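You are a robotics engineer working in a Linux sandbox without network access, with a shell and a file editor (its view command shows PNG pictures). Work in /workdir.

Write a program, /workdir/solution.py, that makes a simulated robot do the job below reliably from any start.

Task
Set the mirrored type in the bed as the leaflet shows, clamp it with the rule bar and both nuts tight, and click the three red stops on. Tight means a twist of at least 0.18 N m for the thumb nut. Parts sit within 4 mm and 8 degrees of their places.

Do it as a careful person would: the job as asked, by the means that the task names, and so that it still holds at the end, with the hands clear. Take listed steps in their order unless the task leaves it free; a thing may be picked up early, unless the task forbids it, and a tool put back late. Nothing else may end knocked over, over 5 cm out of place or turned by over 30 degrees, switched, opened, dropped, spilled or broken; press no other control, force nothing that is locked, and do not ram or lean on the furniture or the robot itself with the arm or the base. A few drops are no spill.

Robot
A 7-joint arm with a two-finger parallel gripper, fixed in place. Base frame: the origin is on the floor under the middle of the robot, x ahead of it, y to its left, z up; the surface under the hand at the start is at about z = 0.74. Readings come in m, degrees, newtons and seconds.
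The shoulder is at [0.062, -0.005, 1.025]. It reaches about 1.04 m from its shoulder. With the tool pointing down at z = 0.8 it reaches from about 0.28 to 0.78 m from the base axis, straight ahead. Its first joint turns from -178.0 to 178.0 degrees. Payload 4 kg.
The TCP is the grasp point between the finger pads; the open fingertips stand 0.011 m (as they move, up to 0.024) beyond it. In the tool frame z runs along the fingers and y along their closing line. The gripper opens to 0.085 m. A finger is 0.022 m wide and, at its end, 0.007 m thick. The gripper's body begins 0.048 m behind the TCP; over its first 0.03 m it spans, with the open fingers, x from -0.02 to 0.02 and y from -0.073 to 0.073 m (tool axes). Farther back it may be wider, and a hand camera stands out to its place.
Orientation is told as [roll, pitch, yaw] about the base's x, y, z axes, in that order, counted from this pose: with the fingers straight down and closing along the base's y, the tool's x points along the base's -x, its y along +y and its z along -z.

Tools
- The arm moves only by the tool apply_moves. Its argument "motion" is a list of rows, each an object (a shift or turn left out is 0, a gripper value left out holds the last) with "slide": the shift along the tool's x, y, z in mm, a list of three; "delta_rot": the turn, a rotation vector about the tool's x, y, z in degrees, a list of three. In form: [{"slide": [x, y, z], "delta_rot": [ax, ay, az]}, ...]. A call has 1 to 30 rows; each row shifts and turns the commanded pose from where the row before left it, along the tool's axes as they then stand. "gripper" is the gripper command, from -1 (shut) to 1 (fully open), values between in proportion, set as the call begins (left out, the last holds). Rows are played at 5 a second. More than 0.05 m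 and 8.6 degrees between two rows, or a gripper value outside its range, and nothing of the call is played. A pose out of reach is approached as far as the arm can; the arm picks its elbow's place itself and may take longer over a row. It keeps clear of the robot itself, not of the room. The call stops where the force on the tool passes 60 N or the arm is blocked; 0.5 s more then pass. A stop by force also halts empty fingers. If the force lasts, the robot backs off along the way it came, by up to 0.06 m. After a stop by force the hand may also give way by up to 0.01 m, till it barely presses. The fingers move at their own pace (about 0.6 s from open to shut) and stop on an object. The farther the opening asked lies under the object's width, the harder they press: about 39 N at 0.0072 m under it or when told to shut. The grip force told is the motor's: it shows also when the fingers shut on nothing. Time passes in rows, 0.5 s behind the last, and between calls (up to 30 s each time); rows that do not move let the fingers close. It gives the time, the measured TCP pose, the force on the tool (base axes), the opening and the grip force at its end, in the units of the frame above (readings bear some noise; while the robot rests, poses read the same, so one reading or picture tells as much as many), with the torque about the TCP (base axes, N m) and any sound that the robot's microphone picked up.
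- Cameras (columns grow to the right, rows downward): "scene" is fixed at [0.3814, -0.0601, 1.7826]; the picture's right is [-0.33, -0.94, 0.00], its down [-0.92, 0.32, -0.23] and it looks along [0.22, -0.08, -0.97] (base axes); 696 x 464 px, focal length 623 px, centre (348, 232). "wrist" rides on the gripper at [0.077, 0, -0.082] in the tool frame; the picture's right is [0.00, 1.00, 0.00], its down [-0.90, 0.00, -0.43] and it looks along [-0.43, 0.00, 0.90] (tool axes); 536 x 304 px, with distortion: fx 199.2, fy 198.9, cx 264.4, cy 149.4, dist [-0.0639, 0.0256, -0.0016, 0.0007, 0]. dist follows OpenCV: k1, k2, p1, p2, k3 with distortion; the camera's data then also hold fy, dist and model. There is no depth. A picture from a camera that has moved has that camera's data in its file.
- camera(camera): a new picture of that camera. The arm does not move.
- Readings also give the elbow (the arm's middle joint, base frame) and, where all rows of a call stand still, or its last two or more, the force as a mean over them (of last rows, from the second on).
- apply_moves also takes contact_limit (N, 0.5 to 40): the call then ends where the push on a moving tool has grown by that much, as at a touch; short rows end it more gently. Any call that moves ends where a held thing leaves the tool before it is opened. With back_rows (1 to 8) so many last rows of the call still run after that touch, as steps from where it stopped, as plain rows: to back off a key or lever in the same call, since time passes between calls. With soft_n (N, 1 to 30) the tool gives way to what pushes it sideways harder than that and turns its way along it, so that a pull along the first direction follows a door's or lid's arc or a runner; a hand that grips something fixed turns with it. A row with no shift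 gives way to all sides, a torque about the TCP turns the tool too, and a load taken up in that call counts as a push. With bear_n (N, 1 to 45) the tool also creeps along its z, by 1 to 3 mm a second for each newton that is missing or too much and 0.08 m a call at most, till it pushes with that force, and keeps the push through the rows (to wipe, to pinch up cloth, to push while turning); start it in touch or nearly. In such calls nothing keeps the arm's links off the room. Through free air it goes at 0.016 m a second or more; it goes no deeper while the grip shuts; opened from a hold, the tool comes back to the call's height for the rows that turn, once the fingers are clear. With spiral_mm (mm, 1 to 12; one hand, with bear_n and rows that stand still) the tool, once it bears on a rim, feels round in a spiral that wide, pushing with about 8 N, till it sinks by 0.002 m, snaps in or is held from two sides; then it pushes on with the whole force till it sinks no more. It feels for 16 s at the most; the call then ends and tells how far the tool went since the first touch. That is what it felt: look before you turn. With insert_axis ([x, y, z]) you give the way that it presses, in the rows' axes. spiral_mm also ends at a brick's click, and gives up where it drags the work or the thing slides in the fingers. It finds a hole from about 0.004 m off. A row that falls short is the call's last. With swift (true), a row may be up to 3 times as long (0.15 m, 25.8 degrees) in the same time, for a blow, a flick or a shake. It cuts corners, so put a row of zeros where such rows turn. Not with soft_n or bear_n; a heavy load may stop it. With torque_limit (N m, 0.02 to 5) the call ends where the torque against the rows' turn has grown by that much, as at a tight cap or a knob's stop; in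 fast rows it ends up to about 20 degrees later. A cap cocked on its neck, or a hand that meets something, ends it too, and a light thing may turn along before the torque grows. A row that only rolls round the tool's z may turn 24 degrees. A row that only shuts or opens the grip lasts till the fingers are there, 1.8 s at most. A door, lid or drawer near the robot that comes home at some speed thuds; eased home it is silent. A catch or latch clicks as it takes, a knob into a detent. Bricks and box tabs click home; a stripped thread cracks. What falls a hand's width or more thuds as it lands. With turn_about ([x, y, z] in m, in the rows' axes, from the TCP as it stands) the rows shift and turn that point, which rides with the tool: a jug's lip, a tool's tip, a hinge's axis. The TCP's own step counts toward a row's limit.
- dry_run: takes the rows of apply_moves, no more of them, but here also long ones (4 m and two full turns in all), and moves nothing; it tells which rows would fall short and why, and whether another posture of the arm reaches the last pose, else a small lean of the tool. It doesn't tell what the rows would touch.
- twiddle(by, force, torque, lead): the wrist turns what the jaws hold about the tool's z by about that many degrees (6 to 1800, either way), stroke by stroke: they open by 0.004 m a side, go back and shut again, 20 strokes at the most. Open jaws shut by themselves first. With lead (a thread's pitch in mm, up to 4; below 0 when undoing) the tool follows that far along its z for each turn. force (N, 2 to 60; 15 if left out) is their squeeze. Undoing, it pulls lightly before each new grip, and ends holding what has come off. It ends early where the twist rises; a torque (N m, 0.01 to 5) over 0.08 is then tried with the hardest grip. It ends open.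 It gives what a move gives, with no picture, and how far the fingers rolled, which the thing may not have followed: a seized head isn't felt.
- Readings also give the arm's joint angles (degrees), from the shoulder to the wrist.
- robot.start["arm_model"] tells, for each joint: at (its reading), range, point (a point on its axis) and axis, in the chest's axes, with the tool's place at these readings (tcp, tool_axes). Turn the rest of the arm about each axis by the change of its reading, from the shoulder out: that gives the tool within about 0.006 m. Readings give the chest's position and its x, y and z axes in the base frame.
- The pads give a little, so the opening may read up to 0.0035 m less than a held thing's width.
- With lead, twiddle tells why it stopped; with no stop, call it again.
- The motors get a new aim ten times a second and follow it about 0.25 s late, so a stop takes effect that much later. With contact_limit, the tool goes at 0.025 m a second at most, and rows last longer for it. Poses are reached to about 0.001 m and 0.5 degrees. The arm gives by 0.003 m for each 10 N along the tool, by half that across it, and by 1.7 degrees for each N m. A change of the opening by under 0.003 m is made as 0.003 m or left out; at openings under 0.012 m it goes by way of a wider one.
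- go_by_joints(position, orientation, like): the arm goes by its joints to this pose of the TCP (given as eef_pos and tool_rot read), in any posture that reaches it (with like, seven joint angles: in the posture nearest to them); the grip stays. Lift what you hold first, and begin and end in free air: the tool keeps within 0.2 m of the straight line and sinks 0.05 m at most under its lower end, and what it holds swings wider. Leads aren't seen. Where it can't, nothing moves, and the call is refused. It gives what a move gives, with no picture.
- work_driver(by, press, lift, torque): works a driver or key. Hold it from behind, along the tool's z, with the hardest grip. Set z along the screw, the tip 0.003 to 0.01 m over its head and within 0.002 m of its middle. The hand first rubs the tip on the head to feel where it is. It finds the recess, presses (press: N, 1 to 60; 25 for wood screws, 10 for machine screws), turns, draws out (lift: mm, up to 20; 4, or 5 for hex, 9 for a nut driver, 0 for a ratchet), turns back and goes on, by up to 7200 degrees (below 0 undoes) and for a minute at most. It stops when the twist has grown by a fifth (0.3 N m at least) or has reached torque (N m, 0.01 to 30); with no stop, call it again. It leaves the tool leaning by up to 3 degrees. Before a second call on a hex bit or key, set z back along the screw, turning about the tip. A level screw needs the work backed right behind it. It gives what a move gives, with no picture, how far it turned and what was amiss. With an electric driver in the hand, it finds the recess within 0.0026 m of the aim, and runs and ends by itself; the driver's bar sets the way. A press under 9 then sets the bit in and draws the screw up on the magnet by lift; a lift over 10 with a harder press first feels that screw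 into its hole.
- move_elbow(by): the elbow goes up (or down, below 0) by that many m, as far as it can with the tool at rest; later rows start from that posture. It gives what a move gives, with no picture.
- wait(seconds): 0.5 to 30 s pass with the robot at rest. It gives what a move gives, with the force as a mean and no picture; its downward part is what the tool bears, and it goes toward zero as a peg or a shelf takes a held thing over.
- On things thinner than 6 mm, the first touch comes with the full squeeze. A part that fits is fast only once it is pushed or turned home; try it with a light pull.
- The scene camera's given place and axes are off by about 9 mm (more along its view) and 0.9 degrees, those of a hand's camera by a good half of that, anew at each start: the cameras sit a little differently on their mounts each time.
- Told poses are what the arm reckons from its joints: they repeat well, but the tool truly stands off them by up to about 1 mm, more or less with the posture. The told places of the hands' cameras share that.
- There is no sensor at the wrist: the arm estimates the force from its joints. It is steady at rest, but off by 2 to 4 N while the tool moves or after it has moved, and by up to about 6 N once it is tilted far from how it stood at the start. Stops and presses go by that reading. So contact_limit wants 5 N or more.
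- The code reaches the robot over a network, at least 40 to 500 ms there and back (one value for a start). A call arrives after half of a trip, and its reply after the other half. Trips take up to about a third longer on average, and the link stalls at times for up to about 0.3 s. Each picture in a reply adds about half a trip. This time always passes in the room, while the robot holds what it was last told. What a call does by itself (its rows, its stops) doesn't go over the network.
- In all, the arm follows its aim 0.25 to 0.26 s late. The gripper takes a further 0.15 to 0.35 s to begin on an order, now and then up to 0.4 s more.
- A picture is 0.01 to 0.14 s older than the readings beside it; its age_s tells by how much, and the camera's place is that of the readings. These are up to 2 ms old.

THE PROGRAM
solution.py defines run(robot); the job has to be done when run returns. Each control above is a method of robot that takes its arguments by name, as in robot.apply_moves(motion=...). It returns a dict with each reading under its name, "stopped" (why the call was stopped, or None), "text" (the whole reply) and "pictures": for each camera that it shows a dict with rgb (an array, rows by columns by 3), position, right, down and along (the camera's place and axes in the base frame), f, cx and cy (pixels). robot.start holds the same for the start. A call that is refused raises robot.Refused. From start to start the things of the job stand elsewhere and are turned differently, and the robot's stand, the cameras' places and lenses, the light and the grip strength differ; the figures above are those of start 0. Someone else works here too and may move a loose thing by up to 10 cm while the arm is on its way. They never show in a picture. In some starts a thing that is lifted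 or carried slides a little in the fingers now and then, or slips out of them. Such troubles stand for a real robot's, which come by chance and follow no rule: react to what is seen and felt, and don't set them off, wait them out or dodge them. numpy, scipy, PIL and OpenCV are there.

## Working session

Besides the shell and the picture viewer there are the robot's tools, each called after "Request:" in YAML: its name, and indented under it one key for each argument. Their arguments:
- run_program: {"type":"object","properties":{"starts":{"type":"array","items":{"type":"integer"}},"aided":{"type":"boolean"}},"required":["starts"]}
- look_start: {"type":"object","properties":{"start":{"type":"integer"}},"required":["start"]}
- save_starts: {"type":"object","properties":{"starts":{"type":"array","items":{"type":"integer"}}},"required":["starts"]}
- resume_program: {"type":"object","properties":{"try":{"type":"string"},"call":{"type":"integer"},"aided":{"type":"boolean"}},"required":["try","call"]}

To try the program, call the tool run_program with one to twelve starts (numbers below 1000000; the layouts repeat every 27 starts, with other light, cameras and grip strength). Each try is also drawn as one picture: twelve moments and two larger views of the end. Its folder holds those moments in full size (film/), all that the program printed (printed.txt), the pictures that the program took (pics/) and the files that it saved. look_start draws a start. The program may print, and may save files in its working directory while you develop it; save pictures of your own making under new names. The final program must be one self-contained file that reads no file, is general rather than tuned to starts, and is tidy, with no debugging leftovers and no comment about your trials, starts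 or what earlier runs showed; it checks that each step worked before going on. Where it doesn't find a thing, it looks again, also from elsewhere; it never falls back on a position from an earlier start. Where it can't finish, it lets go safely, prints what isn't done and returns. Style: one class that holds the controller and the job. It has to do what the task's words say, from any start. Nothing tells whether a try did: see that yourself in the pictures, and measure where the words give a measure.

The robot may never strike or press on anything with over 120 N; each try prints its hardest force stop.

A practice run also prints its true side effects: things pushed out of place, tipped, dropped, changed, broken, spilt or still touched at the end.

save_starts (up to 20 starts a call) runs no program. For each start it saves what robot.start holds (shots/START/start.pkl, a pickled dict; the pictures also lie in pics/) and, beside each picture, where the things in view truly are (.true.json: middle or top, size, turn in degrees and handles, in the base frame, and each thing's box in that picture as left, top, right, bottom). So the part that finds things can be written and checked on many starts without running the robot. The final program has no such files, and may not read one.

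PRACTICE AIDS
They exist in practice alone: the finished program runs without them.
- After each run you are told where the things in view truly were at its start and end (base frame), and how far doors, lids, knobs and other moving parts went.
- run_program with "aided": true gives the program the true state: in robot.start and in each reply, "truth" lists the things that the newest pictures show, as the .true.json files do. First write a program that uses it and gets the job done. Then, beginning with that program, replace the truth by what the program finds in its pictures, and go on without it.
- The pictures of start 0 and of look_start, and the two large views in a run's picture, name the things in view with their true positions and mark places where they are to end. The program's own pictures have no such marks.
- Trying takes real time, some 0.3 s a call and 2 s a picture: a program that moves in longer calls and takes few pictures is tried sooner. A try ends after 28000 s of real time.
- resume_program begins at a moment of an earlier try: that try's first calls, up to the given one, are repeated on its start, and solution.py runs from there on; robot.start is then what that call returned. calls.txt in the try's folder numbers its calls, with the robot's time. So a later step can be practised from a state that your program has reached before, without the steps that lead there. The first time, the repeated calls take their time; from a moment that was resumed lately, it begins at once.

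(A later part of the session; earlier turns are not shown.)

View /workdir/runs/037_start238/film.png

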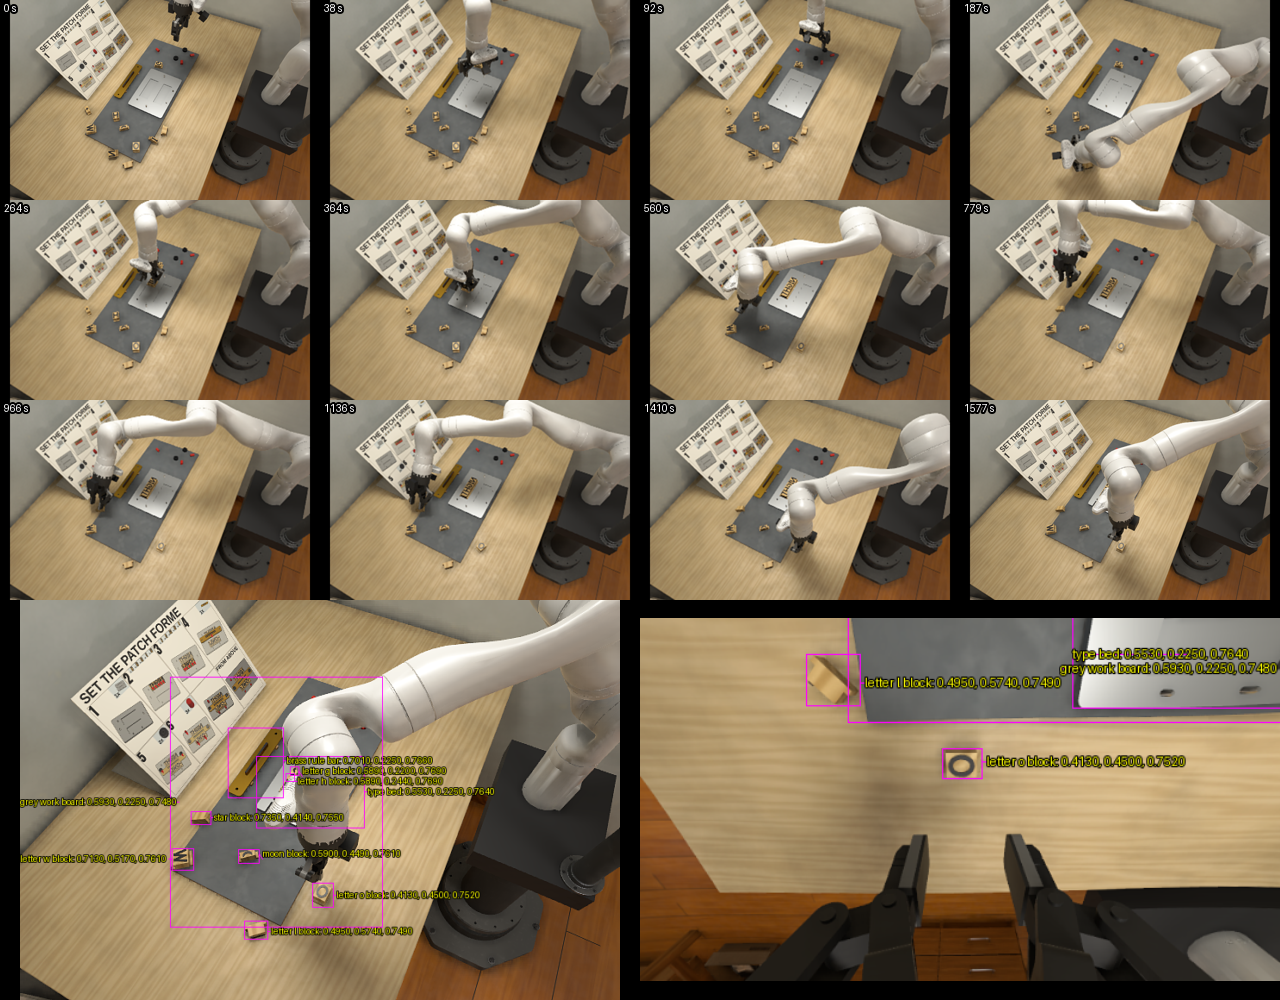

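```bash
cd /workdir; ls runs/037_start238; ls runs/037_start238/pics | wc -l; wc -l runs/037_start238/calls.txt; tail -5 runs/037_start238/calls.txt | cut -c1-300; sed -n 420,900p solution.py
```

```text
calls.txt
film
film.png
pics
printed.txt
solution.py
424
993 runs/037_start238/calls.txt
989 1571.3 s apply_moves
990 1572.5 s apply_moves
991 1574.0 s apply_moves
992 1575.2 s apply_moves
993 1576.8 s apply_moves
        self.bed, self.board, self.leaflet = (Record(form=form, pose=None) for form in (BED, BOARD, LEAFLET))
        self.walls = Record(form=WALLS, pose=shift(590, 230, self.table))  # Taken as near, till the board is found.
        forms = [*BLOCKS.items(), ("rule bar", BAR), ("first nut", NUT), ("second nut", NUT),
                 ("first stop", STOP), ("second stop", STOP), ("third stop", STOP)]
        self.parts = [Record(name=name, form=form, pose=None, last_seen=None, way_known=False, seat=None, fast=False)
                      for name, form in forms]
        self.blocks, (self.bar,), self.nuts, self.stops = (
            [part for part in self.parts if part.form.kind == kind] for kind in ("block", "bar", "nut", "stop"))
        self.held = self.grip = self.held_width = None
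        self.untouched = True
        self.bed_share = 0.45
        self.failed_poses = []
        self.note(robot.start)

    # ---------------------------------------------------------------------------------------- arm

    def note(self, reply):
        """Keeps a reply's readings; tells whether the call ran to its end."""
        self.reply = reply
        self.tool = frame(Rotation.from_euler("xyz", reply["tool_rot"], degrees=True).as_matrix(),
                          1000 * np.array(reply["eef_pos"])) @ DOWN
        self.joints = np.array(reply["joint angles"])
        self.opening = 1000 * reply["grip_width"]
        self.force = np.array(reply["ft_force"])
        return not reply["stopped"]

    def postures(self, tools):
        """The easiest joint angles for each tool pose, and their strain: infinite if there are none."""
        upper, fore, hand = self.links
        swivel = np.radians([0, 15, -15, 30, -30, 45, -45, 60, -60])[:, None, None]
        line = tools[:, :3, 3] - hand * tools[:, :3, 2] - self.shoulder
        span = np.linalg.norm(line, axis=1, keepdims=True)
        line, spare, span = line / span, upper + fore - span[:, 0], np.minimum(span, upper + fore - 1)
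        side = np.cross(line, Z) / np.hypot(line[:, :1], line[:, 1:2])
        ahead = (span ** 2 + upper ** 2 - fore ** 2) / (2 * span)
        elbow = ahead * line + np.sqrt(np.maximum(upper ** 2 - ahead ** 2, 0)) * (
            np.cos(swivel) * np.cross(side, line) + np.sin(swivel) * side)
        q1, q2 = bearing(elbow), lean(elbow / upper)
        arm = (turn(Z, q1) @ turn(Y, q2))[..., :3, :3]
        forearm = ((span * line - elbow)[..., None, :] @ arm)[..., 0, :] / fore
        q3, q4 = -bearing(forearm), lean(forearm)
        arm = arm @ (turn(Z, -q3) @ turn(Y, q4))[..., :3, :3]
        wrist = np.swapaxes(arm, -1, -2) @ (tools @ turn(Z, 180))[:, :3, :3]
        q5, q6, q7 = -bearing(wrist[..., 2]), lean(wrist[..., 2]), -bearing(wrist[..., 2, :] * (-1, 1, 0))
        joints = wrapped(np.concatenate([np.stack([q1, q2, q3, q4, q5 + flip, q6 * way, q7 + flip], -1)
                                         for flip, way in ((0, 1), (180, -1))]))
        room = np.minimum(joints - self.limits[:, 0], self.limits[:, 1] - joints)[..., [0, 1, 2, 4, 5, 6]].min(-1)
        strain = ((np.tile(swivel[..., 0], (2, 1)) / 0.8) ** 2 + (joints[..., 4] / 130) ** 2 + np.exp(-room / 12)
                  + 2 * np.exp(-np.maximum(joints[..., 5], 0) / 12) + 2 * np.exp(-np.maximum(spare, 0) / 12))
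        strain[(room < 5) | (spare < 8) | (joints[..., 3] > self.limits[3, 1] - 5)] = np.inf
        strain[self.elbow_room(joints) < 10] = np.inf
        best = strain.argmin(0), np.arange(len(tools))
        return joints[best], strain[best]

    def tool_at(self, joints):
        pose = frame(place=self.shoulder)
        for k, (link, way) in enumerate(zip(self.links, (1, -1, -1))):
            pose = pose @ turn(Z, way * joints[..., 2 * k]) @ turn(Y, joints[..., 2 * k + 1]) @ shift(z=link)
        return pose @ turn(Z, 180 - joints[..., 6])

    def elbow_room(self, joints):
        """How much nearer the elbow may come to the wall at the right."""
        elbow = self.shoulder[1] + self.links[0] * np.sin(np.radians(joints[..., :2])).prod(-1)
        return elbow - 40 - carried(self.walls.pose, WALLS.boxes[0])[1, 1]

    def rows(self, poses, pace):
        """Rows that lead from the tool's pose through the given ones, at most so many mm each."""
        rows, here = [], self.tool
        for pose in poses:
            step = step_of(inverse(here) @ pose)
            count = int(max(np.linalg.norm(step[:3]) / pace, np.linalg.norm(step[3:]) / min(8, pace))) + 1
            for k in range(count):
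                row = step_of(inverse(pose_of(step * k / count)) @ pose_of(step * (k + 1) / count))
                rows.append({"slide": row[:3].tolist(), "delta_rot": row[3:].tolist()})
            here = pose
        return rows

    def play(self, rows, **options):
        return all(self.note(self.robot.apply_moves(motion=rows[k:k + 30], **options)) for k in range(0, len(rows), 30))

    def move(self, pose, pace=15, **options):
        return self.play(self.rows([pose], pace) + [{}], **options)

    def nudge(self, vector, pace=2, **options):
        """Shifts the commanded pose, which under load is not the measured one."""
        return self.move(frame(place=vector) @ self.tool, pace, **options)

    def trim(self, pose, near):
        """Takes up most of what the joints' friction has left of a move through free air."""
        for _ in range(2):
            miss = step_of(inverse(self.tool) @ pose)
            if max(np.linalg.norm(miss[:3]), np.linalg.norm(miss[3:])) > near:
                self.move(between(self.tool, pose, 0.7))

    def set_opening(self, opening):
        self.play([{}], gripper=float(np.clip(2 * opening / FULL_OPENING - 1, -1, 1)))

    # ---------------------------------------------------------------------------------- clearance

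    def things(self, but=()):
        return [thing for thing in (self.bed, self.board, self.leaflet, self.walls, *self.parts)
                if thing.pose is not None and thing is not self.held and not any(thing is other for other in but)]

    def clearance(self, poses, boxes, things):
        """The gaps that boxes, at each of the poses, leave to the table and to the given things."""
        gap = carried(poses, corners(boxes))[..., 2].reshape(len(poses), len(boxes), 8).min(2) - self.table
        moving, half = solids(poses, boxes)
        extent = (abs(moving[..., :3, :3]) * half[:, None]).sum(-1)
        for thing in things:
            points = carried(thing.pose, thing.form.corners)
            near = ((moving[..., :3, 3] + extent > points.min(0) - 25)
                    & (moving[..., :3, 3] - extent < points.max(0) + 25)).all(-1)
            if near.any():
                first = moving[near], np.broadcast_to(half, extent.shape)[near]
                gap[near] = np.minimum(gap[near], gaps(first, solids(thing.pose, thing.form.boxes)))
        return gap

    def raised(self, tool, spare=0.0):
        """The pose, or one straight above it, where the hand and its load pass over all that lies about."""
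        points = corners(hand_boxes(self.opening))
        if self.held:
            points = np.vstack([points, carried(self.grip, self.held.form.corners)])
        return shift(z=max(self.table + 56 + spare - carried(tool, points)[:, 2].min(), 0)) @ tool

    def passes(self, poses):
        """Whether a way keeps off the leaflet and the walls, or at least comes no nearer than it begins."""
        things = [thing for thing in (self.leaflet, self.walls) if thing.pose is not None]
        poses = np.array([between(a, b, share) for a, b in zip(poses, poses[1:]) for share in (0, 0.33, 0.67, 1)])
        gap = self.clearance(poses, hand_boxes(self.opening), things).min(1)
        if self.held:
            gap = np.minimum(gap, self.clearance(poses @ self.grip, self.held.form.boxes, things).min(1))
        return gap.min() > min(2, gap[0] - 2)

    def route(self, goal, posture):
        """Poses that lead over everything to the goal, turning the way that the wrist allows."""
        start, end = self.raised(self.tool), self.raised(goal)
        span = max(abs(posture - self.joints).max() / 20, np.linalg.norm(end[:3, 3] - start[:3, 3]) / 80)
        shares = np.linspace(0, 1, int(span) + 3)[1:-1, None]
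        turns = self.tool_at(self.joints + shares * (posture - self.joints))
        if np.linalg.norm(step_of(inverse(start) @ end)[3:]) < 100 and abs(posture - self.joints)[6] < 150:
            turns = np.array([between(start, end, share) for share in shares[:, 0]])
        for detour, way in itertools.product((0, 30, 60, 100, 150), ((-1, 0, 0.5), (0, 1, 0.3))):
            places = start[:3, 3] + shares * (end - start)[:3, 3]
            places += detour * np.minimum(5 * shares * (1 - shares), 1) * way
            poses = [start, *map(self.raised, frame(turns[:, :3, :3], places)), end, goal]
            if self.passes(poses):
                return poses
        return None

    def elbow_passes(self, poses, far):
        """Whether the elbow keeps off the wall as the arm follows a way with the least motion of its joints."""
        joints, bent = self.joints, abs(self.joints[5])
        for (start, end), share in itertools.product(zip([self.tool, *poses], poses), np.linspace(0.2, 1, 5)):
            here, *tools = self.tool_at(joints + 0.1 * np.eye(8, 7, -1))
            *steps, step = (step_of(inverse(here) @ tool) for tool in (*tools, between(start, end, share)))
            joints = joints + 0.1 * np.linalg.pinv(np.transpose(steps)) @ step
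            # Where the wrist comes straight on a far way, the elbow may swing right out to either side.
            straight = far and joints[5] * np.sign(self.joints[5]) < min(8, bent - 5)
            if self.elbow_room(np.array([-90, 90]) if straight else joints) < min(self.elbow_room(self.joints) - 5, 0):
                return False
        return True

    def reaches(self, poses):
        steps = [step_of(inverse(a) @ b) for a, b in zip([self.tool, *poses], poses)]
        try:
            reply = self.robot.dry_run(motion=[{"slide": s[:3].tolist(), "delta_rot": s[3:].tolist()} for s in steps])
        except self.robot.Refused:
            return False
        return "would fall short" not in reply

    def go_by_joints(self, goal):
        """Changes the arm's posture, well above the work, on the way to a pose over the goal."""
        for spare, back in ((60, 0), (100, 40), (150, 100), (220, 160)):
            start, end = (self.raised(shift(-back * (pose[0, 3] > 550), back * (pose[1, 3] < 0)) @ pose, spare)
                          for pose in (self.tool, goal))
            (posture,), (strain,) = self.postures(end[None])
            joints = np.linspace(self.joints, posture, 12)
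            swing, room = self.tool_at(joints), self.elbow_room(joints)
            swing = frame(place=np.linspace(start - swing[0], 0, 12)[:, :3, 3]) @ swing
            if strain < np.inf and room.min() > min(room[0] - 5, 0) and self.passes(swing) and all(
                    self.raised(pose, 20)[2, 3] == pose[2, 3] for pose in swing):
                self.play(self.rows([self.raised(self.tool), start], 25))
                angles = Rotation.from_matrix((end @ DOWN)[:3, :3]).as_euler("xyz", degrees=True)
                try:
                    return self.note(self.robot.go_by_joints(position=(end[:3, 3] / 1000).tolist(),
                                                             orientation=angles.tolist(), like=posture.tolist()))
                except self.robot.Refused:
                    continue
        return False

    def travel(self, goal, then=()):
        """Goes through free air to the goal, in a posture from which the further poses are in reach."""
        (posture,), (strain,) = self.postures(goal[None])
        if strain == np.inf:
            return False
        for by_joints in (False, True):
            if by_joints and not self.go_by_joints(goal):
                return False
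            poses = self.route(goal, posture)
            if poses and self.elbow_passes(poses, not by_joints) and self.reaches([*poses, *then]):
                eased = between(goal, poses[-3], min(8 / (np.linalg.norm((goal - poses[-3])[:3, 3]) + 1e-6), 0.3))
                poses = [*poses[:-2], eased, goal] if np.allclose(poses[-2], goal) else poses
                if not self.play(self.rows(poses, 22 if self.held else 40) + [{}]):
                    return False
                if abs(self.joints[2]) > 25 and abs(posture[2]) < 5:
                    self.note(self.robot.move_elbow(by=0.3))
                self.trim(goal, 2)
                return np.linalg.norm((goal - self.tool)[:3, 3]) < 4
        return False

    # ------------------------------------------------------------------------------------- seeing

    def picture(self):
        data = self.robot.camera(camera="wrist")["pictures"]["wrist"]
        axes = Rotation.from_matrix(np.transpose([data["right"], data["down"], data["along"]])).as_matrix()
        return Record(rgb=data["rgb"].astype(np.float32), tool=frame(axes @ MOUNT[:3, :3].T, self.tool[:3, 3]),
                      opening=self.opening, focal=np.array([data["f"], data.get("fy", data["f"])]),
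                      centre=np.array([data["cx"], data["cy"]]), dist=data.get("dist", np.zeros(5)))

    def look_at(self, point, distance, heading, slant=20):
        """Takes a picture of a point, as nearly as the arm can from that distance, heading and slant."""
        turns, slants, scales = grid(np.arange(-180, 180, 15), np.arange(0, 61, 10), (1, 1.25, 1.6, 2.1))
        aim = turn(Z, heading + turns) @ turn(Y, 180 - slants) @ turn(Z, 90) @ shift(z=-distance * scales)
        tools = frame(place=point) @ aim @ turn(X, -8) @ inverse(MOUNT)
        cost = abs(turns) / 30 + abs(slants - slant) / 15 + 4 * (scales - 1) + self.postures(tools)[1]
        order = [k for k in np.argsort(cost)[:150] if cost[k] < np.inf]
        if order:
            clear = self.clearance(tools[order], hand_boxes(self.opening), self.things()).min(1) > 15
            for tool in [tool for tool in tools[order][clear] if self.raised(tool, -8)[2, 3] == tool[2, 3]][:3]:
                if self.travel(tool):
                    return [self.picture()]
        return []

    def look_round(self, point, distance, slant):
        return [view for heading in (90, 180, 270) for view in self.look_at(point, distance, heading, slant)]

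    def in_sight(self, view, points, margin=3):
        """Where points of the base frame show in a view, and whether they are in it and clear of the hand."""
        at = pixels(view, carried(inverse(view.tool @ self.mount), points))
        fingers = hand_boxes(view.opening)[:8] + np.array([-1, 1])[:, None] * (1, 0, 1)
        seen = inside(view, at, margin)
        seen[seen] = ~hidden(carried(inverse(view.tool), points[seen]), self.mount[:3, 3], fingers)
< truncated lines 256-263 >
...s)
        for thing in screens:
            back = inverse(thing.pose)
            seen &= ~hidden(carried(back, points), (back @ camera)[:3, 3], thing.form.boxes)
        edges, at = edges[seen], at[seen]
        along = pixels(view, carried(inverse(camera) @ pose, edges[:, AT] + 0.1 * edges[:, ALONG])) - at
        normal = along[:, ::-1] * (-1, 1) / (np.linalg.norm(along, axis=1, keepdims=True) + 1e-9)
        offset, contrast = nearest_edges(view, at, normal, edges[:, SIGN], reach) if len(at) else np.zeros((2, 0))
        return Record(view=view, edges=edges, normal=normal, found=at + offset[:, None] * normal, offset=offset,
                      weight=contrast ** 2 / (contrast ** 2 + 0.03 ** 2))

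    def adjust(self, pose, matches, prior, give, scale, with_mount=False):
        """Moves a pose, and on request the camera's mount, so that matched edges fall on their steps."""
        stiffness = np.diag(1 / np.square([*give, 5, 5, 5, 0.6, 0.6, 0.6]))
        for _ in range(4):
            normal = stiffness.copy()
            pull = stiffness @ np.r_[step_of(inverse(prior) @ pose), step_of(inverse(MOUNT) @ self.mount)]
            for m in matches:
                seen_as = inverse(m.view.tool @ self.mount) @ pose
                points = carried(seen_as, m.edges[:, AT])
                miss = ((pixels(m.view, points) - m.found) * m.normal).sum(1)
                slope = np.c_[m.normal, -(m.normal * points[:, :2]).sum(1) / points[:, 2]]
                slope *= m.view.focal[0] / points[:, 2:]
                own = slope @ seen_as[:3, :3]
                rates = np.c_[own, np.radians(np.cross(m.edges[:, AT], own)),
                              -slope * with_mount, -np.radians(np.cross(points, slope)) * with_mount]
                weight = m.weight / (1 + (miss / scale) ** 2)
                normal += rates.T @ (rates * weight[:, None])
                pull += rates.T @ (weight * miss)
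            step = -np.linalg.solve(normal, pull)
            pose = pose @ pose_of(step[:6])
            if with_mount:
                self.mount = self.mount @ pose_of(step[6:])
        return pose

    def judge(self, form, pose, views, screens=()):
        """The shares of a shape's plain edges and of its marks that the views bear out."""
        matches = [self.match(form, pose, view, 2, screens) for view in views]
        hits = np.concatenate([[], *(m.weight * np.exp(-0.5 * (m.offset / 0.8) ** 2) for m in matches)])
        marks = np.concatenate([[], *(m.edges[:, MARK] for m in matches)]) > 0
        return Record(form=form, pose=pose, count=len(hits), share=hits.sum() / (len(hits) + 10),
                      mark_share=hits[marks].sum() / (marks.sum() + 5),
                      proof=(hits - 0.25).sum() / np.sqrt(len(hits) + 10))

    def fit(self, form, pose, views, give=(5, 5, 5, 15, 15, 15), reaches=(4, 3, 2, 1.5), screens=()):
        """Refines a pose; give tells how far it may be off along and about the shape's own axes."""
        prior = pose
        for reach in reaches:
            matches = [self.match(form, pose, view, reach, screens) for view in views]
            pose = self.adjust(pose, matches, prior, give, reach / 3)
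        return self.judge(form, pose, views, screens)

    def from_above(self, view, middle, half, size):
        """A view laid onto the level plane through a point; rows run along x and columns along y."""
        x, y = np.meshgrid(*[middle[k] + size * np.arange(-half[k], half[k] + 1) for k in (0, 1)], indexing="ij")
        points = np.dstack([x, y, np.full(x.shape, middle[2])])
        at = pixels(view, carried(inverse(view.tool @ self.mount), points))
        coarse = self.in_sight(view, points[::4, ::4].reshape(-1, 3))[1].reshape(x[::4, ::4].shape)
        known = cv2.erode(coarse.astype(np.uint8), np.ones((3, 3), np.uint8))
        return sampled(view.rgb, at), cv2.resize(known, x.shape[::-1], interpolation=cv2.INTER_NEAREST)

    def search(self, guesses, views, middle, span, size):
        """Slides each guess, a shape with poses, over a level window; gives each pose's best score and place."""
        steps = np.ceil(np.array(span) / size).astype(int)
        border = int(max(np.linalg.norm(carried(poses, form.corners) - middle, axis=-1).max()
                         for form, poses in guesses) * 1.4 / size) + 2
        totals = [np.zeros((len(poses), *(2 * steps + 1)), np.float32) for _, poses in guesses]
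        counts = [np.zeros(len(poses)) for _, poses in guesses]
        for view in views:
            maps = edge_maps(*self.from_above(view, middle, 2 * (steps + border), size / 2))
            windows = sliding_window_view(maps, 2 * steps + 1, axis=(1, 2))
            eye = (view.tool @ self.mount)[:3, 3]
            for (form, poses), total, count in zip(guesses, totals, counts):
                shows = showing(form, carried(inverse(poses), eye[None])[:, 0])
                rays = [carried(poses, form.edges[:, AT] + k * form.edges[:, ALONG]) - eye for k in (0, 0.1)]
                at, ahead = [(eye - middle + ray * (middle[2] - eye[2]) / ray[..., 2:])[..., :2] for ray in rays]
                layer = np.round((bearing(ahead - at) - np.where(form.edges[:, SIGN] < 0, -90, 90)) / 22.5) % 16
                layer = (layer + 16 * abs(form.edges[:, SIGN])).astype(int)
                cell = np.clip(np.round(at / size).astype(int) + border, 0, 2 * border)
                for k, shown in enumerate(shows):
                    total[k] += windows[layer[k, shown], cell[k, shown, 0], cell[k, shown, 1]].sum(0)
                count += shows.sum(1)
        results = []
        for (form, poses), total, count in zip(guesses, totals, counts):
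            flat = total.reshape(len(poses), -1)
            offset = (np.transpose(np.unravel_index(flat.argmax(1), total.shape[1:])) - steps) * size
            results.append((flat.max(1) / np.sqrt(count + 20), shift(*offset.T) @ poses))
        return results

    # ------------------------------------------------------------------------------------ finding

    def overview(self):
        """Finds the bed and its board from high up, and then measures the bed from close by."""
        level = self.table + BOARD_THICKNESS
        top = level + BED_THICKNESS
        for heading, height in ((90, 400), (270, 400), (180, 450)):
            views = [view for y in (-80, 160) for view in self.look_at((600, y, self.table), height, heading)]
            if (views and self.locate(self.board, turn(Z, np.arange(-12, 13, 1.5)), views, (610, 50, level), (120, 280))
                    and self.locate(self.bed, turn(Z, np.arange(0, 180, 3)), views, (550, 50, top), (180, 280))):
                self.walls.pose = shift(*self.board.pose[:3, 3])
                if self.calibrate():
                    return views
        raise RuntimeError("the bed was not found")

    def locate(self, thing, turns, views, middle, span, form=None):
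        """Finds a big thing that stands on the level, within a window round the middle."""
        form = form or thing.form
        (scores, poses), = self.search([(form, frame(place=middle) @ turns)], views, np.array(middle, float), span, 4)
        fit = self.fit(form, poses[scores.argmax()], views, (8, 8, 3, 0.5, 0.5, 3), (6, 4, 3, 2))
        thing.pose = fit.pose
        return fit.share > 0.3

    def calibrate(self):
        """Fits the camera's mount and the bed's pose together, to views from all round; tells whether they fit."""
        views = [view for heading, distance, slant in ((90, 200, 15), (140, 230, 35), (180, 190, 10), (220, 230, 35),
                                                       (270, 200, 15), (320, 260, 20), (40, 260, 20))
                 for view in self.look_at(self.bed.pose[:3, 3], distance, heading, slant)]
        fits = []
        for flip in (0, 180):
            self.mount = MOUNT
            pose = prior = self.bed.pose @ turn(Z, flip)
            for reach in (14, 10, 7, 5, 3, 2, 1.5):
                matches = [self.match(BED_RIM if reach > 6 else BED, pose, view, reach) for view in views]
                pose = self.adjust(pose, matches, prior, (10, 10, 5, 0.3, 0.3, 5), reach / 3, True)
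            fits.append((self.judge(BED, pose, views), self.mount))
        fit, self.mount = max(fits, key=lambda pair: pair[0].mark_share)
        if fit.share < 0.35:
            self.mount = MOUNT
            return False
        self.bed.pose = fit.pose
        self.table = fit.pose[2, 3] - BED_THICKNESS - BOARD_THICKNESS
        return True

    def sweep(self, reach, distance):
        """Pictures of the whole work area, from two sides."""
        x, y = self.board.pose[:2, 3]
        views = [view for heading, way in ((90, 1), (270, -1)) for offset in np.arange(-reach, reach + 1, 110)
                 for view in self.look_at((x + 20 * way, y + way * offset, self.table), distance, heading)]
        if not views:
            raise RuntimeError("the arm could not get over the work")
        return views

    def find_surroundings(self, views):
        """Measures the board and the leaflet, which the hand has to keep off; tells whether the leaflet was seen."""
        level = shift(*self.board.pose[:2, 3], self.table + BOARD_THICKNESS) @ turn(Z, bearing(self.board.pose[:3, 0]))
        self.board.pose = self.fit(BOARD, level, views, (8, 8, 0.01, 0.01, 0.01, 2), (9, 6, 4, 2), [self.bed]).pose
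        self.locate(self.leaflet, turn(Z, np.arange(-21, 22, 3)) @ turn(Y, -LEAFLET_LEAN), views,
                    self.board.pose[:3, 3] + (250, 0, -3), (90, 260), LEAFLET_FOOT)
        fit = self.fit(LEAFLET, self.leaflet.pose, views, (5, 5, 5, 2, 3, 2), (9, 6, 4, 2))
        self.leaflet.pose = fit.pose
        return fit.share > 0.25

    def level_at(self, points):
        """The height of the table, the board, the bed or the forme under each point."""
        levels = np.full(points.shape[:-1], self.table)
        floors = [(self.board, 0), (self.bed, 0), (self.bar, BAR_THICKNESS), *((block, 23) for block in self.blocks)]
        for thing, top in floors:
            if thing is self.board or thing is self.bed or thing.seat is not None:
                levels = np.where(over(thing, points), thing.pose[2, 3] + top, levels)
        return levels

    def mosaic(self, views, middle, half):
        """Maps a level window: gives its points, its colours, and how much edges of all directions crowd there."""
        steps = (np.array(half) / 1.5).astype(int)
        points = middle + 1.5 * np.dstack(np.meshgrid(*[np.arange(-n, n + 1) for n in (*steps, 0)], indexing="ij"))
        colour = crowd = total = 0
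        for view in views:
            patch, known = self.from_above(view, middle, steps, 1.5)
            shade = np.log(cv2.GaussianBlur(patch, (0, 0), 0.7) + 40)
            rows, columns = (cv2.Sobel(shade, cv2.CV_32F, *order) / 8 for order in ((0, 1), (1, 0)))
            a, b, c = (rows * rows).mean(2), (rows * columns).mean(2), (columns * columns).mean(2)
            sharp = known * (a + c) / ((a + c) ** 2 + 0.03 ** 4)
            a, b, c, seen = (cv2.GaussianBlur(np.float32(layer), (0, 0), 4.7)
                             for layer in (a * sharp, b * sharp, c * sharp, known))
            ray = points - (view.tool @ self.mount)[:3, 3]
            weight = known * seen ** 4 * (ray[..., 2] ** 2 / (ray ** 2).sum(-1)) ** 2
            crowd += weight * ((a + c) / 2 - np.hypot((a - c) / 2, b))
            colour, total = colour + weight[..., None] * patch, total + weight
        total = total + 0.05
        free = carried(inverse(self.leaflet.pose), points)
        free = (free[..., 2] > 12) | (abs(free[..., 1]) > 230)
        return points, free[..., None] * colour / total[..., None], free * crowd / total

    def best_views(self, views, point, count=4):
        """The views that show a point largest, spread over several sides."""
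        round_it = point + 22 * np.array([X, Y, -X, -Y])
        rays = np.array([(view.tool @ self.mount)[:3, 3] - point for view in views])
        distance = np.linalg.norm(rays, axis=1)
        worth = np.array([self.in_sight(view, round_it)[1].mean() ** 3 for view in views]) / distance ** 2
        sides, chosen = rays / distance[:, None], []
        while len(chosen) < count and worth.max() > 1e-6:
            chosen.append(worth.argmax())
            worth = worth * np.clip(np.linalg.norm(sides - sides[chosen[-1]], axis=1), 0, 0.7)
        return [views[k] for k in chosen]

    def ways_to_lie(self, form, point):
        """The poses in which a part may rest over a point: flat on each level there, or tilted over a step."""
        ring = np.c_[circle(24, 24), np.zeros(24)]
        levels = self.level_at(point + ring)
        yaws = turn(Z, np.arange(0, 180 if len(form.spins) > 1 else 360, 7.5))
        turns = np.concatenate([rest[None] if len(form.spins) > 2 and rest[2, 2] > 0.9 else
                                (yaws if rest[2, 2] > 0.9 else turn(Z, np.arange(0, 360, 10))) @ rest
                                for rest in form.rests[:3 if self.untouched else None]])
        poses = [laid(form, turns, *point[:2], self.table + rise) for rise in np.unique(np.round(levels - self.table))]
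        uphill = (levels - levels.mean()) @ ring
        if np.ptp(levels) > 1 and uphill.any():
            axis = np.cross(uphill / np.linalg.norm(uphill), Z)
            poses += [laid(form, turn(axis, tilt) @ turns, *point[:2], levels.min() + (form.kind == "nut") * 0.1 * tilt)
                      for tilt in (14, 26, 38, 52)[:3 + (form.kind == "nut")]]
        return np.concatenate(poses)

    def identify(self, forms, point, views):
        """Fits each of the shapes to whatever lies near a point; gives the fits, the best first."""
        middle = np.r_[point[:2], self.level_at(point[None])[0] + 13]
        views = self.best_views(views, middle)
        if not views:
            return []
        results = self.search([(form, self.ways_to_lie(form, middle)) for form in forms], views, middle, (16, 16), 2)
        fits = []
        for form, (scores, poses) in zip(forms, results):
            tried, best = [], max(rival.max() for other, (rival, _) in zip(forms, results) if other.kind == form.kind)
            for k in np.argsort(-scores)[:30]:
                if len(tried) < (4 if scores[k] > 0.85 * best else 1) and scores[k] > 0.55 * best and all(
                        np.linalg.norm(step_of(inverse(pose) @ poses[k])) > 25 for pose in tried):
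                    tried.append(poses[k])
            fits += [self.fit(form, pose, views) for pose in tried]
        fits += [self.fit(fit.form, fit.pose, views, reaches=(6, 5, 4, 3, 2, 1.5))
                 for fit in sorted(fits, key=lambda fit: -fit.proof)[:5]]
        return sorted(fits, key=lambda fit: -fit.proof)

    def find_bar(self, views, points, colour):
        """Looks for the bar where a strip of its size is yellowest."""
```

```bash
cd /workdir; sed -n 900,1300p solution.py
```

```text
        """Looks for the bar where a strip of its size is yellowest."""
        yellow = np.float32(np.log((colour[::2, ::2, 1] + 15) / (colour[::2, ::2, 2] + 15)))
        yellow = np.clip(yellow - np.percentile(yellow, 80), 0, 0.5)
        across, along = np.mgrid[-36:37, -36:37] * 3
        strips = [np.float32((abs(across * np.cos(a) + along * np.sin(a)) < 105)
                             & (abs(along * np.cos(a) - across * np.sin(a)) < 17))
                  for a in np.radians(np.arange(0, 180, 4))]
        scores = np.array([cv2.filter2D(yellow, -1, strip / strip.sum(), borderType=cv2.BORDER_CONSTANT)
                           for strip in strips])
        step, row, column = np.unravel_index(scores.argmax(), scores.shape)
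        point = points[2 * row, 2 * column]
        slopes, rises = ((-3, 0, 3), (0, 9, 17)) if self.untouched else ((-12, -6, 0, 6, 12), (0, 9, 21, 30, 40))
        yaws, rolls, pitches = grid(4 * step + np.arange(-6, 7, 1.5), np.arange(-40, 41, 10), slopes)
        turns = turn(Z, yaws) @ turn(Y, pitches) @ turn(X, rolls)
        poses = np.concatenate([laid(BAR, turns, *point[:2], self.table + rise) for rise in rises])
        ends = [point + way * turn(Z, 4 * step)[:3, 0] for way in (-70, 70)]
        views = [view for end in ends for view in self.best_views(views, end, 3)]
        (scores, poses), = self.search([(BAR, poses)], views, point, (20, 20), 2.5)

        def best_fit(guesses):
            fits = (self.fit(BAR, guess, views, (8, 5, 5, 15, 4, 4), (5, 4, 3, 2, 1.5)) for guess in guesses)
            return max(fits, key=lambda fit: fit.proof)

        return best_fit(best_fit(poses[np.argsort(-scores)[:6]]).pose @ BAR_SLIDES)

    def hue_fits(self, fit, views):
        """Whether the colour where a fit puts a part is that part's: red, grey or wooden."""
        spots = carried(fit.pose, 0.4 * fit.form.middle + 0.6 * fit.form.corners)
        colours = [sampled(view.rgb, at[None])[0][seen] for view in views for at, seen in [self.in_sight(view, spots)]]
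        red, green, blue = np.log(np.concatenate(colours).mean(0) + 15)
        return fit.form.kind == ("stop" if red - green > 0.45 else "block" if red - blue > 0.2 else "nut")

    def recognise(self, forms, point, views):
        """The believable fits of the shapes at a point, the best first."""
        views = self.best_views(views, point)
        return [fit for fit in self.identify(forms, point, views) if fit.share > 0.45 and self.hue_fits(fit, views)]

    def loose(self):
        return [part for part in self.parts if part.seat is None and part is not self.held]

    def lose(self, part):
        if part.pose is not None:
            part.last_seen = middle_of(part.form, part.pose)
        part.pose = part.seat = None
        part.way_known = part.fast = False

    def take_stock(self, views, middle, half):
        """Checks the loose parts that the views show, then looks for the missing ones in a window."""
        for part in [part for part in self.loose() if part.pose is not None]:
            fit = self.fit(part.form, part.pose, self.best_views(views, middle_of(part.form, part.pose)) or views[:1],
                           screens=self.things(but=[part]))
            if fit.count > 0.8 * len(part.form.edges):
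                part.pose = fit.pose
                if fit.share < 0.5:
                    self.lose(part)
        points, colour, crowd = self.mosaic(views, np.r_[middle[:2], self.table + 16], half)

        def covered(things):
            return np.any([(abs(carried(inverse(thing.pose), points) - thing.form.middle)
                            < np.ptp(thing.form.corners, axis=0) / 2 + 12).all(-1) for thing in things], axis=0)

        if self.bar.pose is None:
            fit = self.find_bar(views, points, colour)
            self.bar.pose = fit.pose if fit.share > 0.5 else None
        crowd[covered(part for part in self.loose() if part.pose is not None)] = 0
        crowd[covered(self.seated())] *= 0.5
        crowd[self.level_at(points) > self.board.pose[2, 3]] *= 0.3 if self.untouched else 0.7
        crowd = cv2.GaussianBlur(crowd, (0, 0), 3)
        small = [part for part in self.loose() if part is not self.bar]
        forms = list({id(part.form): part.form for part in small}.values())
        for _ in range(40):
            if crowd.max() < 0.05 or all(part.pose is not None for part in small):
                break
            point = points[np.unravel_index(crowd.argmax(), crowd.shape)]
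            crowd[np.linalg.norm(points - point, axis=-1) < 14] = 0
            fits = self.recognise(forms, point, views)
            if fits and fits[0].share > 0.55 and fits[0].form.kind == "block" and not self.is_plain(fits):
                fits = self.recognise(forms, middle_of(fits[0].form, fits[0].pose), self.inspect(fits[0]) or views)
            missing = [part for part in small if part.pose is None]
            if fits and fits[0].form.kind == "block" and self.is_plain(fits):
                missing = [part for part in small if part.form is fits[0].form]
            fits = [fit for fit in fits if fit.share > 0.55 and fit.proof > 0.8 * fits[0].proof
                    and any(part.form is fit.form for part in missing) and self.lies_free(fit)]
            if fits:
                next(part for part in missing if part.form is fits[0].form).pose = fits[0].pose
                crowd[covered(fits[:1])] = 0

    def seek(self, part):
        """Looks for a missing part: first round where it was, then everywhere."""
        if part.pose is None and part.last_seen is not None:
            spot = np.r_[part.last_seen[:2], self.table]
            views = self.look_round(spot, 270, 15)
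            if views:
                self.take_stock(views, spot, (250, 250) if part is self.bar else (150, 150))
        for reach, distance in SWEEPS:
            if part.pose is None:
                self.take_stock(self.sweep(reach, distance), self.board.pose[:3, 3] + (25, 0, 0), (330, reach + 80))
        if part.pose is None:
            raise RuntimeError(f"the {part.name} was not found")

    @staticmethod
    def is_plain(fits):
        """Whether the best fit of a block is good and well ahead of any other block or way round."""
        rivals = [fit.proof for fit in fits if fit.form is not fits[0].form or min(
            np.linalg.norm(step_of(inverse(fits[0].pose @ spin) @ fit.pose)[3:]) for spin in fit.form.spins) > 45]
        return fits[0].share > 0.6 and fits[0].mark_share > 0.55 and max(rivals, default=0) < 0.9 * fits[0].proof

    def lies_free(self, fit):
        """Whether a fit has a place of its own, on or just over what lies there."""
        others = self.things(but=[self.board, self.leaflet])
        low = carried(fit.pose, fit.form.corners)[:, 2].min() - self.level_at(middle_of(fit.form, fit.pose)[None])[0]
        return self.clearance(fit.pose[None], fit.form.boxes, others).min() > -5 and low < 15

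    def inspect(self, thing):
        """Close pictures of a thing, from two sides of its z axis if that points sideways."""
        middle, axis = middle_of(thing.form, thing.pose), thing.pose[:3, 2]
        aims = [(bearing(-axis) + side, 45) for side in (-25, 25)] if lean(axis) > 50 else [(120, 20), (240, 20)]
        return [view for heading, slant in [*aims, (aims[0][0] + 100, 15)]
                for view in self.look_at(middle, 140, heading, slant)]

    def bore_darkness(self, pose, views):
        """How much darker than its rim the middle of a stop's foot, and of its top, looks; None if unseen."""
        ends = []
        for z, way in ((0, -1), (STOP_HEIGHT, 1)):
            spots = carried(pose, np.c_[np.vstack([circle(1.2, 8), circle(5, 16)]), np.full(24, z)])
            shades = []
            for view in views:
                ray = (view.tool @ self.mount)[:3, 3] - spots.mean(0)
                at, seen = self.in_sight(view, spots)
                if seen.all() and way * pose[:3, 2] @ ray > 0.4 * np.linalg.norm(ray):
                    red = sampled(view.rgb, at[None])[0, :, 0] + 10
                    shades.append(1 - red[:8].mean() / np.median(red[8:]))
            ends.append(np.mean(shades) if shades else None)
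        return ends

    def find_bore(self, stop):
        """Turns a stop's pose so that its foot is the end with the bore."""
        middle, axis = middle_of(STOP, stop.pose), stop.pose[:3, 2]
        views = []
        for aside in (0, 35):
            aims = [(180, 10)] if abs(axis[2]) > 0.7 else [(bearing(axis) + aside + end, 50) for end in (0, 180)]
            views += [view for heading, slant in aims for view in self.look_at(middle, 130, heading, slant)]
            fit = self.fit(STOP, stop.pose, views) if views else None
            if not fit or fit.share < 0.5:
                return self.lose(stop)
            foot, top = (0.2 if end is None else end for end in self.bore_darkness(fit.pose, views))
            if abs(foot - top) > 0.1:
                break
        stop.pose = fit.pose if foot > top else fit.pose @ shift(z=STOP_HEIGHT) @ turn(X, 180)
        stop.way_known = True

    # ----------------------------------------------------------------------------------- handling

    def ease(self, tools, width, spare, things):
        """What each tool pose costs when jaws that are open by so much spare close on a width there."""
        flat = tools.reshape(-1, 4, 4)
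        cost = np.where(flat[:, 2, 2] < -0.33, (flat[:, 2, 2] + 1) ** 2, np.inf)
        failures = sum((abs(flat - failed) < (0.4, 0.4, 0.4, 40)).all((1, 2)) for failed in self.failed_poses)
        cost += np.where(failures < 3, 3 * failures, np.inf)
        for back, weight in ((0, 1), (22, 1), (HOVER, 0)):
            live = np.flatnonzero(cost < np.inf)
            if len(live):
                boxes = np.vstack([hand_boxes(width + spare), hand_boxes(width if back == 0 else width + spare)[:2]])
                gap = self.clearance(flat[live] @ shift(z=-back), boxes, things)
                pads, rest = np.delete(gap, np.s_[4:13], 1).min(1), gap[:, 4:13].min(1)
                tight = np.exp(1 - np.maximum(pads, 1)) + np.exp((3 - np.maximum(rest, 3)) / 4)
                cost[live] += np.where((pads > 1) & (rest > 3), weight * tight, np.inf)
        for back in (0, HOVER):
            live = np.flatnonzero(cost < np.inf)
            if len(live):
                cost[live] += 0.5 * self.postures(flat[live] @ shift(z=-back))[1]
        return cost.reshape(tools.shape[:-2])

    def holds(self, part, straight):
        """The best ways to take a part where it lies, for each pair of its faces and each opening of the jaws."""
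        form, middle, things = part.form, middle_of(part.form, part.pose), self.things(but=[part])
        if len(form.spins) > 2:
            part.pose = part.pose @ turn(Z, bearing(part.pose[2, :3]))
        inward = np.cross(middle * (1, 1, 0), Z) / np.hypot(*middle[:2])
        # The jaws square up a part that they meet a little askew.
        askew = np.array([0] if straight or form is STOP else [0, 6, 12])
        starts = (frame(place=middle) @ turn(inward, askew) @ frame(place=-middle))[:, None] @ part.pose @ form.spins
        starts, askew = starts.reshape(-1, 4, 4), np.repeat(askew, len(form.spins))[:, None]
        holds = []
        for ways, spare in itertools.product(grasps(form, straight), (14, 8)):
            tools = starts[:, None] @ ways.poses
            costs = self.ease(tools, ways.width, spare, things) + ways.costs + (askew + 14 - spare) / 4
            unsure = (costs < np.inf) & (askew > 0)
            if unsure.any():
                meets = self.clearance(tools[unsure], hand_boxes(ways.width + spare), [part]).min(1) < 0.5
                costs[unsure] += np.where(meets, np.inf, 0)
            good = [k for k in np.argsort(costs.min(0)) if costs[:, k].min() < np.inf]
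            if good:
                holds.append(Record(width=ways.width, opening=ways.width + spare, poses=ways.poses[good],
                                    tools=tools[costs.argmin(0)[good], good], costs=costs.min(0)[good]))
        return holds

    def plan(self, part, holds, seats):
        """The best of the holds by which a part can also be put in one of the seats, if there is one."""
        best = None
        for hold in holds:
            if not best or hold.costs[0] < best.cost:
                costs = self.ease(seats[:, None] @ hold.poses, hold.width, 8, self.things(but=[part])) + hold.costs
                seat, way = np.unravel_index(costs.argmin(), costs.shape)
                if costs.min() < (best.cost if best else np.inf):
                    best = Record(cost=costs.min(), seat=seats[seat], width=hold.width, opening=hold.opening,
                                  grip=inverse(hold.poses[way]), tool=hold.tools[way])
        return best

    def free_spots(self, part, rests, count):
        """For the level places in easy reach that have the most room: the poses in which a part fits there."""
        x, y = grid(self.board.pose[0, 3] + np.arange(-195, 100, 15), self.board.pose[1, 3] + np.arange(-390, 391, 15))
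        spots = np.c_[x, y, np.zeros(len(x))]
        reach = min(np.ptp(part.form.corners, axis=0).max() / 2 + 10, 50)
        rings = np.c_[np.vstack([circle(reach, 16), circle(reach / 2, 8)]), np.zeros(24)]
        levels = self.level_at(spots[:, None] + rings)
        spots[:, 2] = levels.max(1)
        room = np.full(len(spots), 110.0)
        for thing in self.things(but=[part, self.board]):
            for low, high in thing.form.boxes:
                local = carried(inverse(thing.pose), spots)
                room = np.minimum(room, np.linalg.norm(local - np.clip(local, low, high), axis=1))
        worth = (room - 0.3 * np.maximum(abs(np.hypot(x, y) - 560) - 60, 0) - 15 * (spots[:, 2] == self.table)
                 - 0.08 * np.linalg.norm(spots - part.pose[:3, 3], axis=1))
        worth[(np.ptp(levels, axis=1) > 1) | (room < reach + 5)] = -np.inf
        turns = np.array([turn(Z, yaw) @ rest for rest in rests for yaw in range(0, 360, 20)])
        while count and len(turns) and worth.max() > -np.inf:
            spot = spots[worth.argmax()]
            seats = laid(part.form, turns, *spot)
            fits = self.clearance(shift(z=9) @ seats, part.form.boxes, self.things(but=[part])).min(1) > 8
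            worth[np.linalg.norm(spots - spot, axis=1) < (70 if fits.any() else 20)] = -np.inf
            if fits.any():
                count -= 1
                yield seats[fits]

    def plan_upright(self, part, holds):
        plans = (self.plan(part, holds, seats) for seats in self.free_spots(part, part.form.rests[:1], 3))
        return next(filter(None, plans), None)

    def plan_regrasp(self, part):
        """A way to put a part down upright in easy reach, or else so that it can be set upright from there."""
        holds, pose = self.holds(part, False), part.pose
        plan, detours = self.plan_upright(part, holds), []
        if plan:
            return plan
        for seats in self.free_spots(part, part.form.rests[1:3], 3):
            plans = filter(None, (self.plan(part, holds, some) for some in np.array_split(seats, min(len(seats), 8))))
            for plan in sorted(plans, key=lambda plan: plan.cost)[:3]:
                part.pose = plan.seat
                onward = self.plan_upright(part, self.holds(part, False))
                part.pose = pose
                if onward:
                    return plan
                detours.append(plan)
        return detours[0] if detours else None

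    def last_look(self, part):
        """Looks at a part from just over it; gives how far it lies off, or None if it is not as thought."""
        view, others = self.picture(), self.things(but=[part])
        guesses = [(part.form, part.pose)]
        if part.form.kind == "block" and lean(part.pose[:3, 2]) < 45:
            guesses += [(block.form, part.pose @ turn(Z, spin)) for block in self.blocks if block.seat is None
                        for spin in (0, 180)[block is part:3 - len(block.form.spins)]]
        if part is self.bar:
            guesses += [(BAR, part.pose @ slide) for slide in BAR_SLIDES if abs(slide[0, 3]) > 10]
        fit, *rivals = [self.fit(*guess, [view], (1.5, 1.5, 1.5, 3, 3, 3), screens=others) for guess in guesses]
        offset = (middle_of(part.form, fit.pose) - middle_of(part.form, part.pose)) * (1, 1, 0)
        confirmed = part.last_seen is not None and np.linalg.norm(middle_of(part.form, part.pose) - part.last_seen) < 3
        least, lead = (0.3, 1.2) if confirmed else (0.5, 0.3)
        if fit.share < least or any(rival.proof > fit.proof + lead for rival in rivals) or np.linalg.norm(offset) > 4:
            return self.lose(part)
        if part.form is STOP and (self.bore_darkness(fit.pose, [view])[1] or 0) > 0.3:
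            part.way_known = False
            return None
        if np.linalg.norm(step_of(inverse(part.pose) @ fit.pose)[3:]) > 4:
            part.pose = fit.pose
            return None
        return offset

    def pick(self, part, plan):
        """Takes a part as planned; tells whether it is in the hand."""
        self.set_opening(plan.opening)
        if not self.travel(plan.tool @ shift(z=-HOVER), [plan.tool]):
            self.failed_poses.append(plan.tool)
            return False
        offset = self.last_look(part)
        if offset is None:
            return False
        tool = frame(place=offset) @ plan.tool
        self.move(tool @ shift(z=-24))
        self.move(tool, 5, contact_limit=9)
        self.untouched = False
        miss = step_of(inverse(tool) @ self.tool)
        if np.linalg.norm(miss[:3]) < 2.5:
            self.set_opening(0)
            if abs(self.opening + 1 - plan.width) < 3:
                slid = (inverse(self.tool) @ tool)[:3, 3] * (1, 0, 1)
                self.held, self.held_width, self.grip = part, plan.width, frame(place=slid) @ plan.grip
                if self.nudge(12 * Z, 6):
                    self.nudge(25 * Z, 15)
                return self.still_held()
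            self.set_opening(plan.opening)
        self.failed_poses.append(plan.tool)
        self.move(self.tool @ shift(z=-HOVER))
        self.lose(part)
        return False

    def still_held(self):
        if self.held and abs(self.opening + 1 - self.held_width) > 3.5:
            self.held.pose = self.tool @ self.grip
            self.lose(self.held)
            self.held = None
        return self.held is not None

    def see_held(self, view, give):
        """Measures how the part sits in the jaws, where it may have slid; tells whether it was seen."""
        form, pose = self.held.form, view.tool @ self.grip

        def credit(fit):
            """A single view can't tell a slide along its rays, so one has to be paid for with proof."""
            slide = (middle_of(form, fit.pose) - middle_of(form, pose)) @ view.tool[:3, :3]
            turned = np.linalg.norm(step_of(inverse(pose) @ fit.pose)[3:])
            return fit.proof - abs(slide) @ (0.3, 0.3, 0.15) - 0.06 * turned

        depths, pitches = grid((0, 4, 8), (0, -12, 12))
        guesses = view.tool @ shift(z=depths) @ turn(Y, pitches) @ self.grip
        fit = max((self.fit(form, guess, [view], give) for guess in guesses), key=credit)
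        if fit.share > 0.32:
            self.grip = inverse(view.tool) @ fit.pose
        return fit.share > 0.32

    def let_go(self):
        """Opens the jaws a little and draws the hand back."""
        part, self.held = self.held, None
        part.pose = self.tool @ self.grip
        self.set_opening(self.held_width + 8)
        self.move(self.tool @ shift(z=-15), 6)
        self.move(self.tool @ shift(z=-25))

    def lower(self, height):
        """Goes straight down till the tool is at a height or meets something; gives how far it is still above."""
        for _ in range(3):
            before = self.tool[2, 3]
            if self.nudge((height - 0.8 - before) * Z, 3, contact_limit=6) or before - self.tool[2, 3] < 0.8:
                break
            if self.tool[2, 3] < height + 1 or not self.still_held():
                break
            self.nudge(0.5 * Z)
        return self.tool[2, 3] - height

    def put_down(self, seat):
        """Sets the held part down on a free spot; tells whether the hand is empty."""
        arrived = self.travel(shift(z=30) @ seat @ inverse(self.grip), [seat @ inverse(self.grip)])
        if self.still_held() and arrived:
            self.see_held(self.picture(), (2, 2, 2, 4, 4, 4))
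            tool = seat @ inverse(self.grip)
            self.move(shift(z=8) @ tool)
            above = self.lower(tool[2, 3])
            if self.still_held() and above < 5:
                part = self.held
                self.let_go()
                part.pose = shift(*(part.pose - seat)[:2, 3]) @ seat
                if 5 < lean(seat[:3, 2]) < 45:
                    self.lose(part)
        if self.still_held():
            self.failed_poses.append(seat @ inverse(self.grip))
        return not self.held

    def set_aside(self):
        """Frees the hand: puts down what it holds, as it holds it, wherever there is room."""
        part = self.held
        up = (self.tool @ self.grip)[2, :3]
        rest = max(part.form.rests, key=lambda rest: rest[2, :3] @ up + 0.3 * rest[2, 2])
        for seats in self.free_spots(part, [rest], 4):
            costs = self.ease(shift(z=1.5) @ seats @ inverse(self.grip), self.held_width, 8, self.things())
            if costs.min() < np.inf and self.put_down(seats[costs.argmin()]):
                return
        self.lower(self.table)
        if self.still_held():
            self.let_go()
            self.lose(part)

    def fetch(self, part, seat):
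        """Gets a part into the hand so that it can go to its seat in the bed; gives that seat, spun to suit."""
        for _ in range(20):
            self.seek(part)
            if part.form is STOP and not part.way_known:
                self.find_bore(part)
                continue
            plan = self.plan(part, self.holds(part, True), self.bed.pose @ seat @ part.form.spins)
            if plan:
                if self.pick(part, plan):
                    return inverse(self.bed.pose) @ plan.seat
                continue
            plan = self.plan_regrasp(part)
            if not plan:
                self.make_room(part)
            elif self.pick(part, plan) and not self.put_down(plan.seat):
                self.set_aside()
        raise RuntimeError(f"the {part.name} could not be taken")
```

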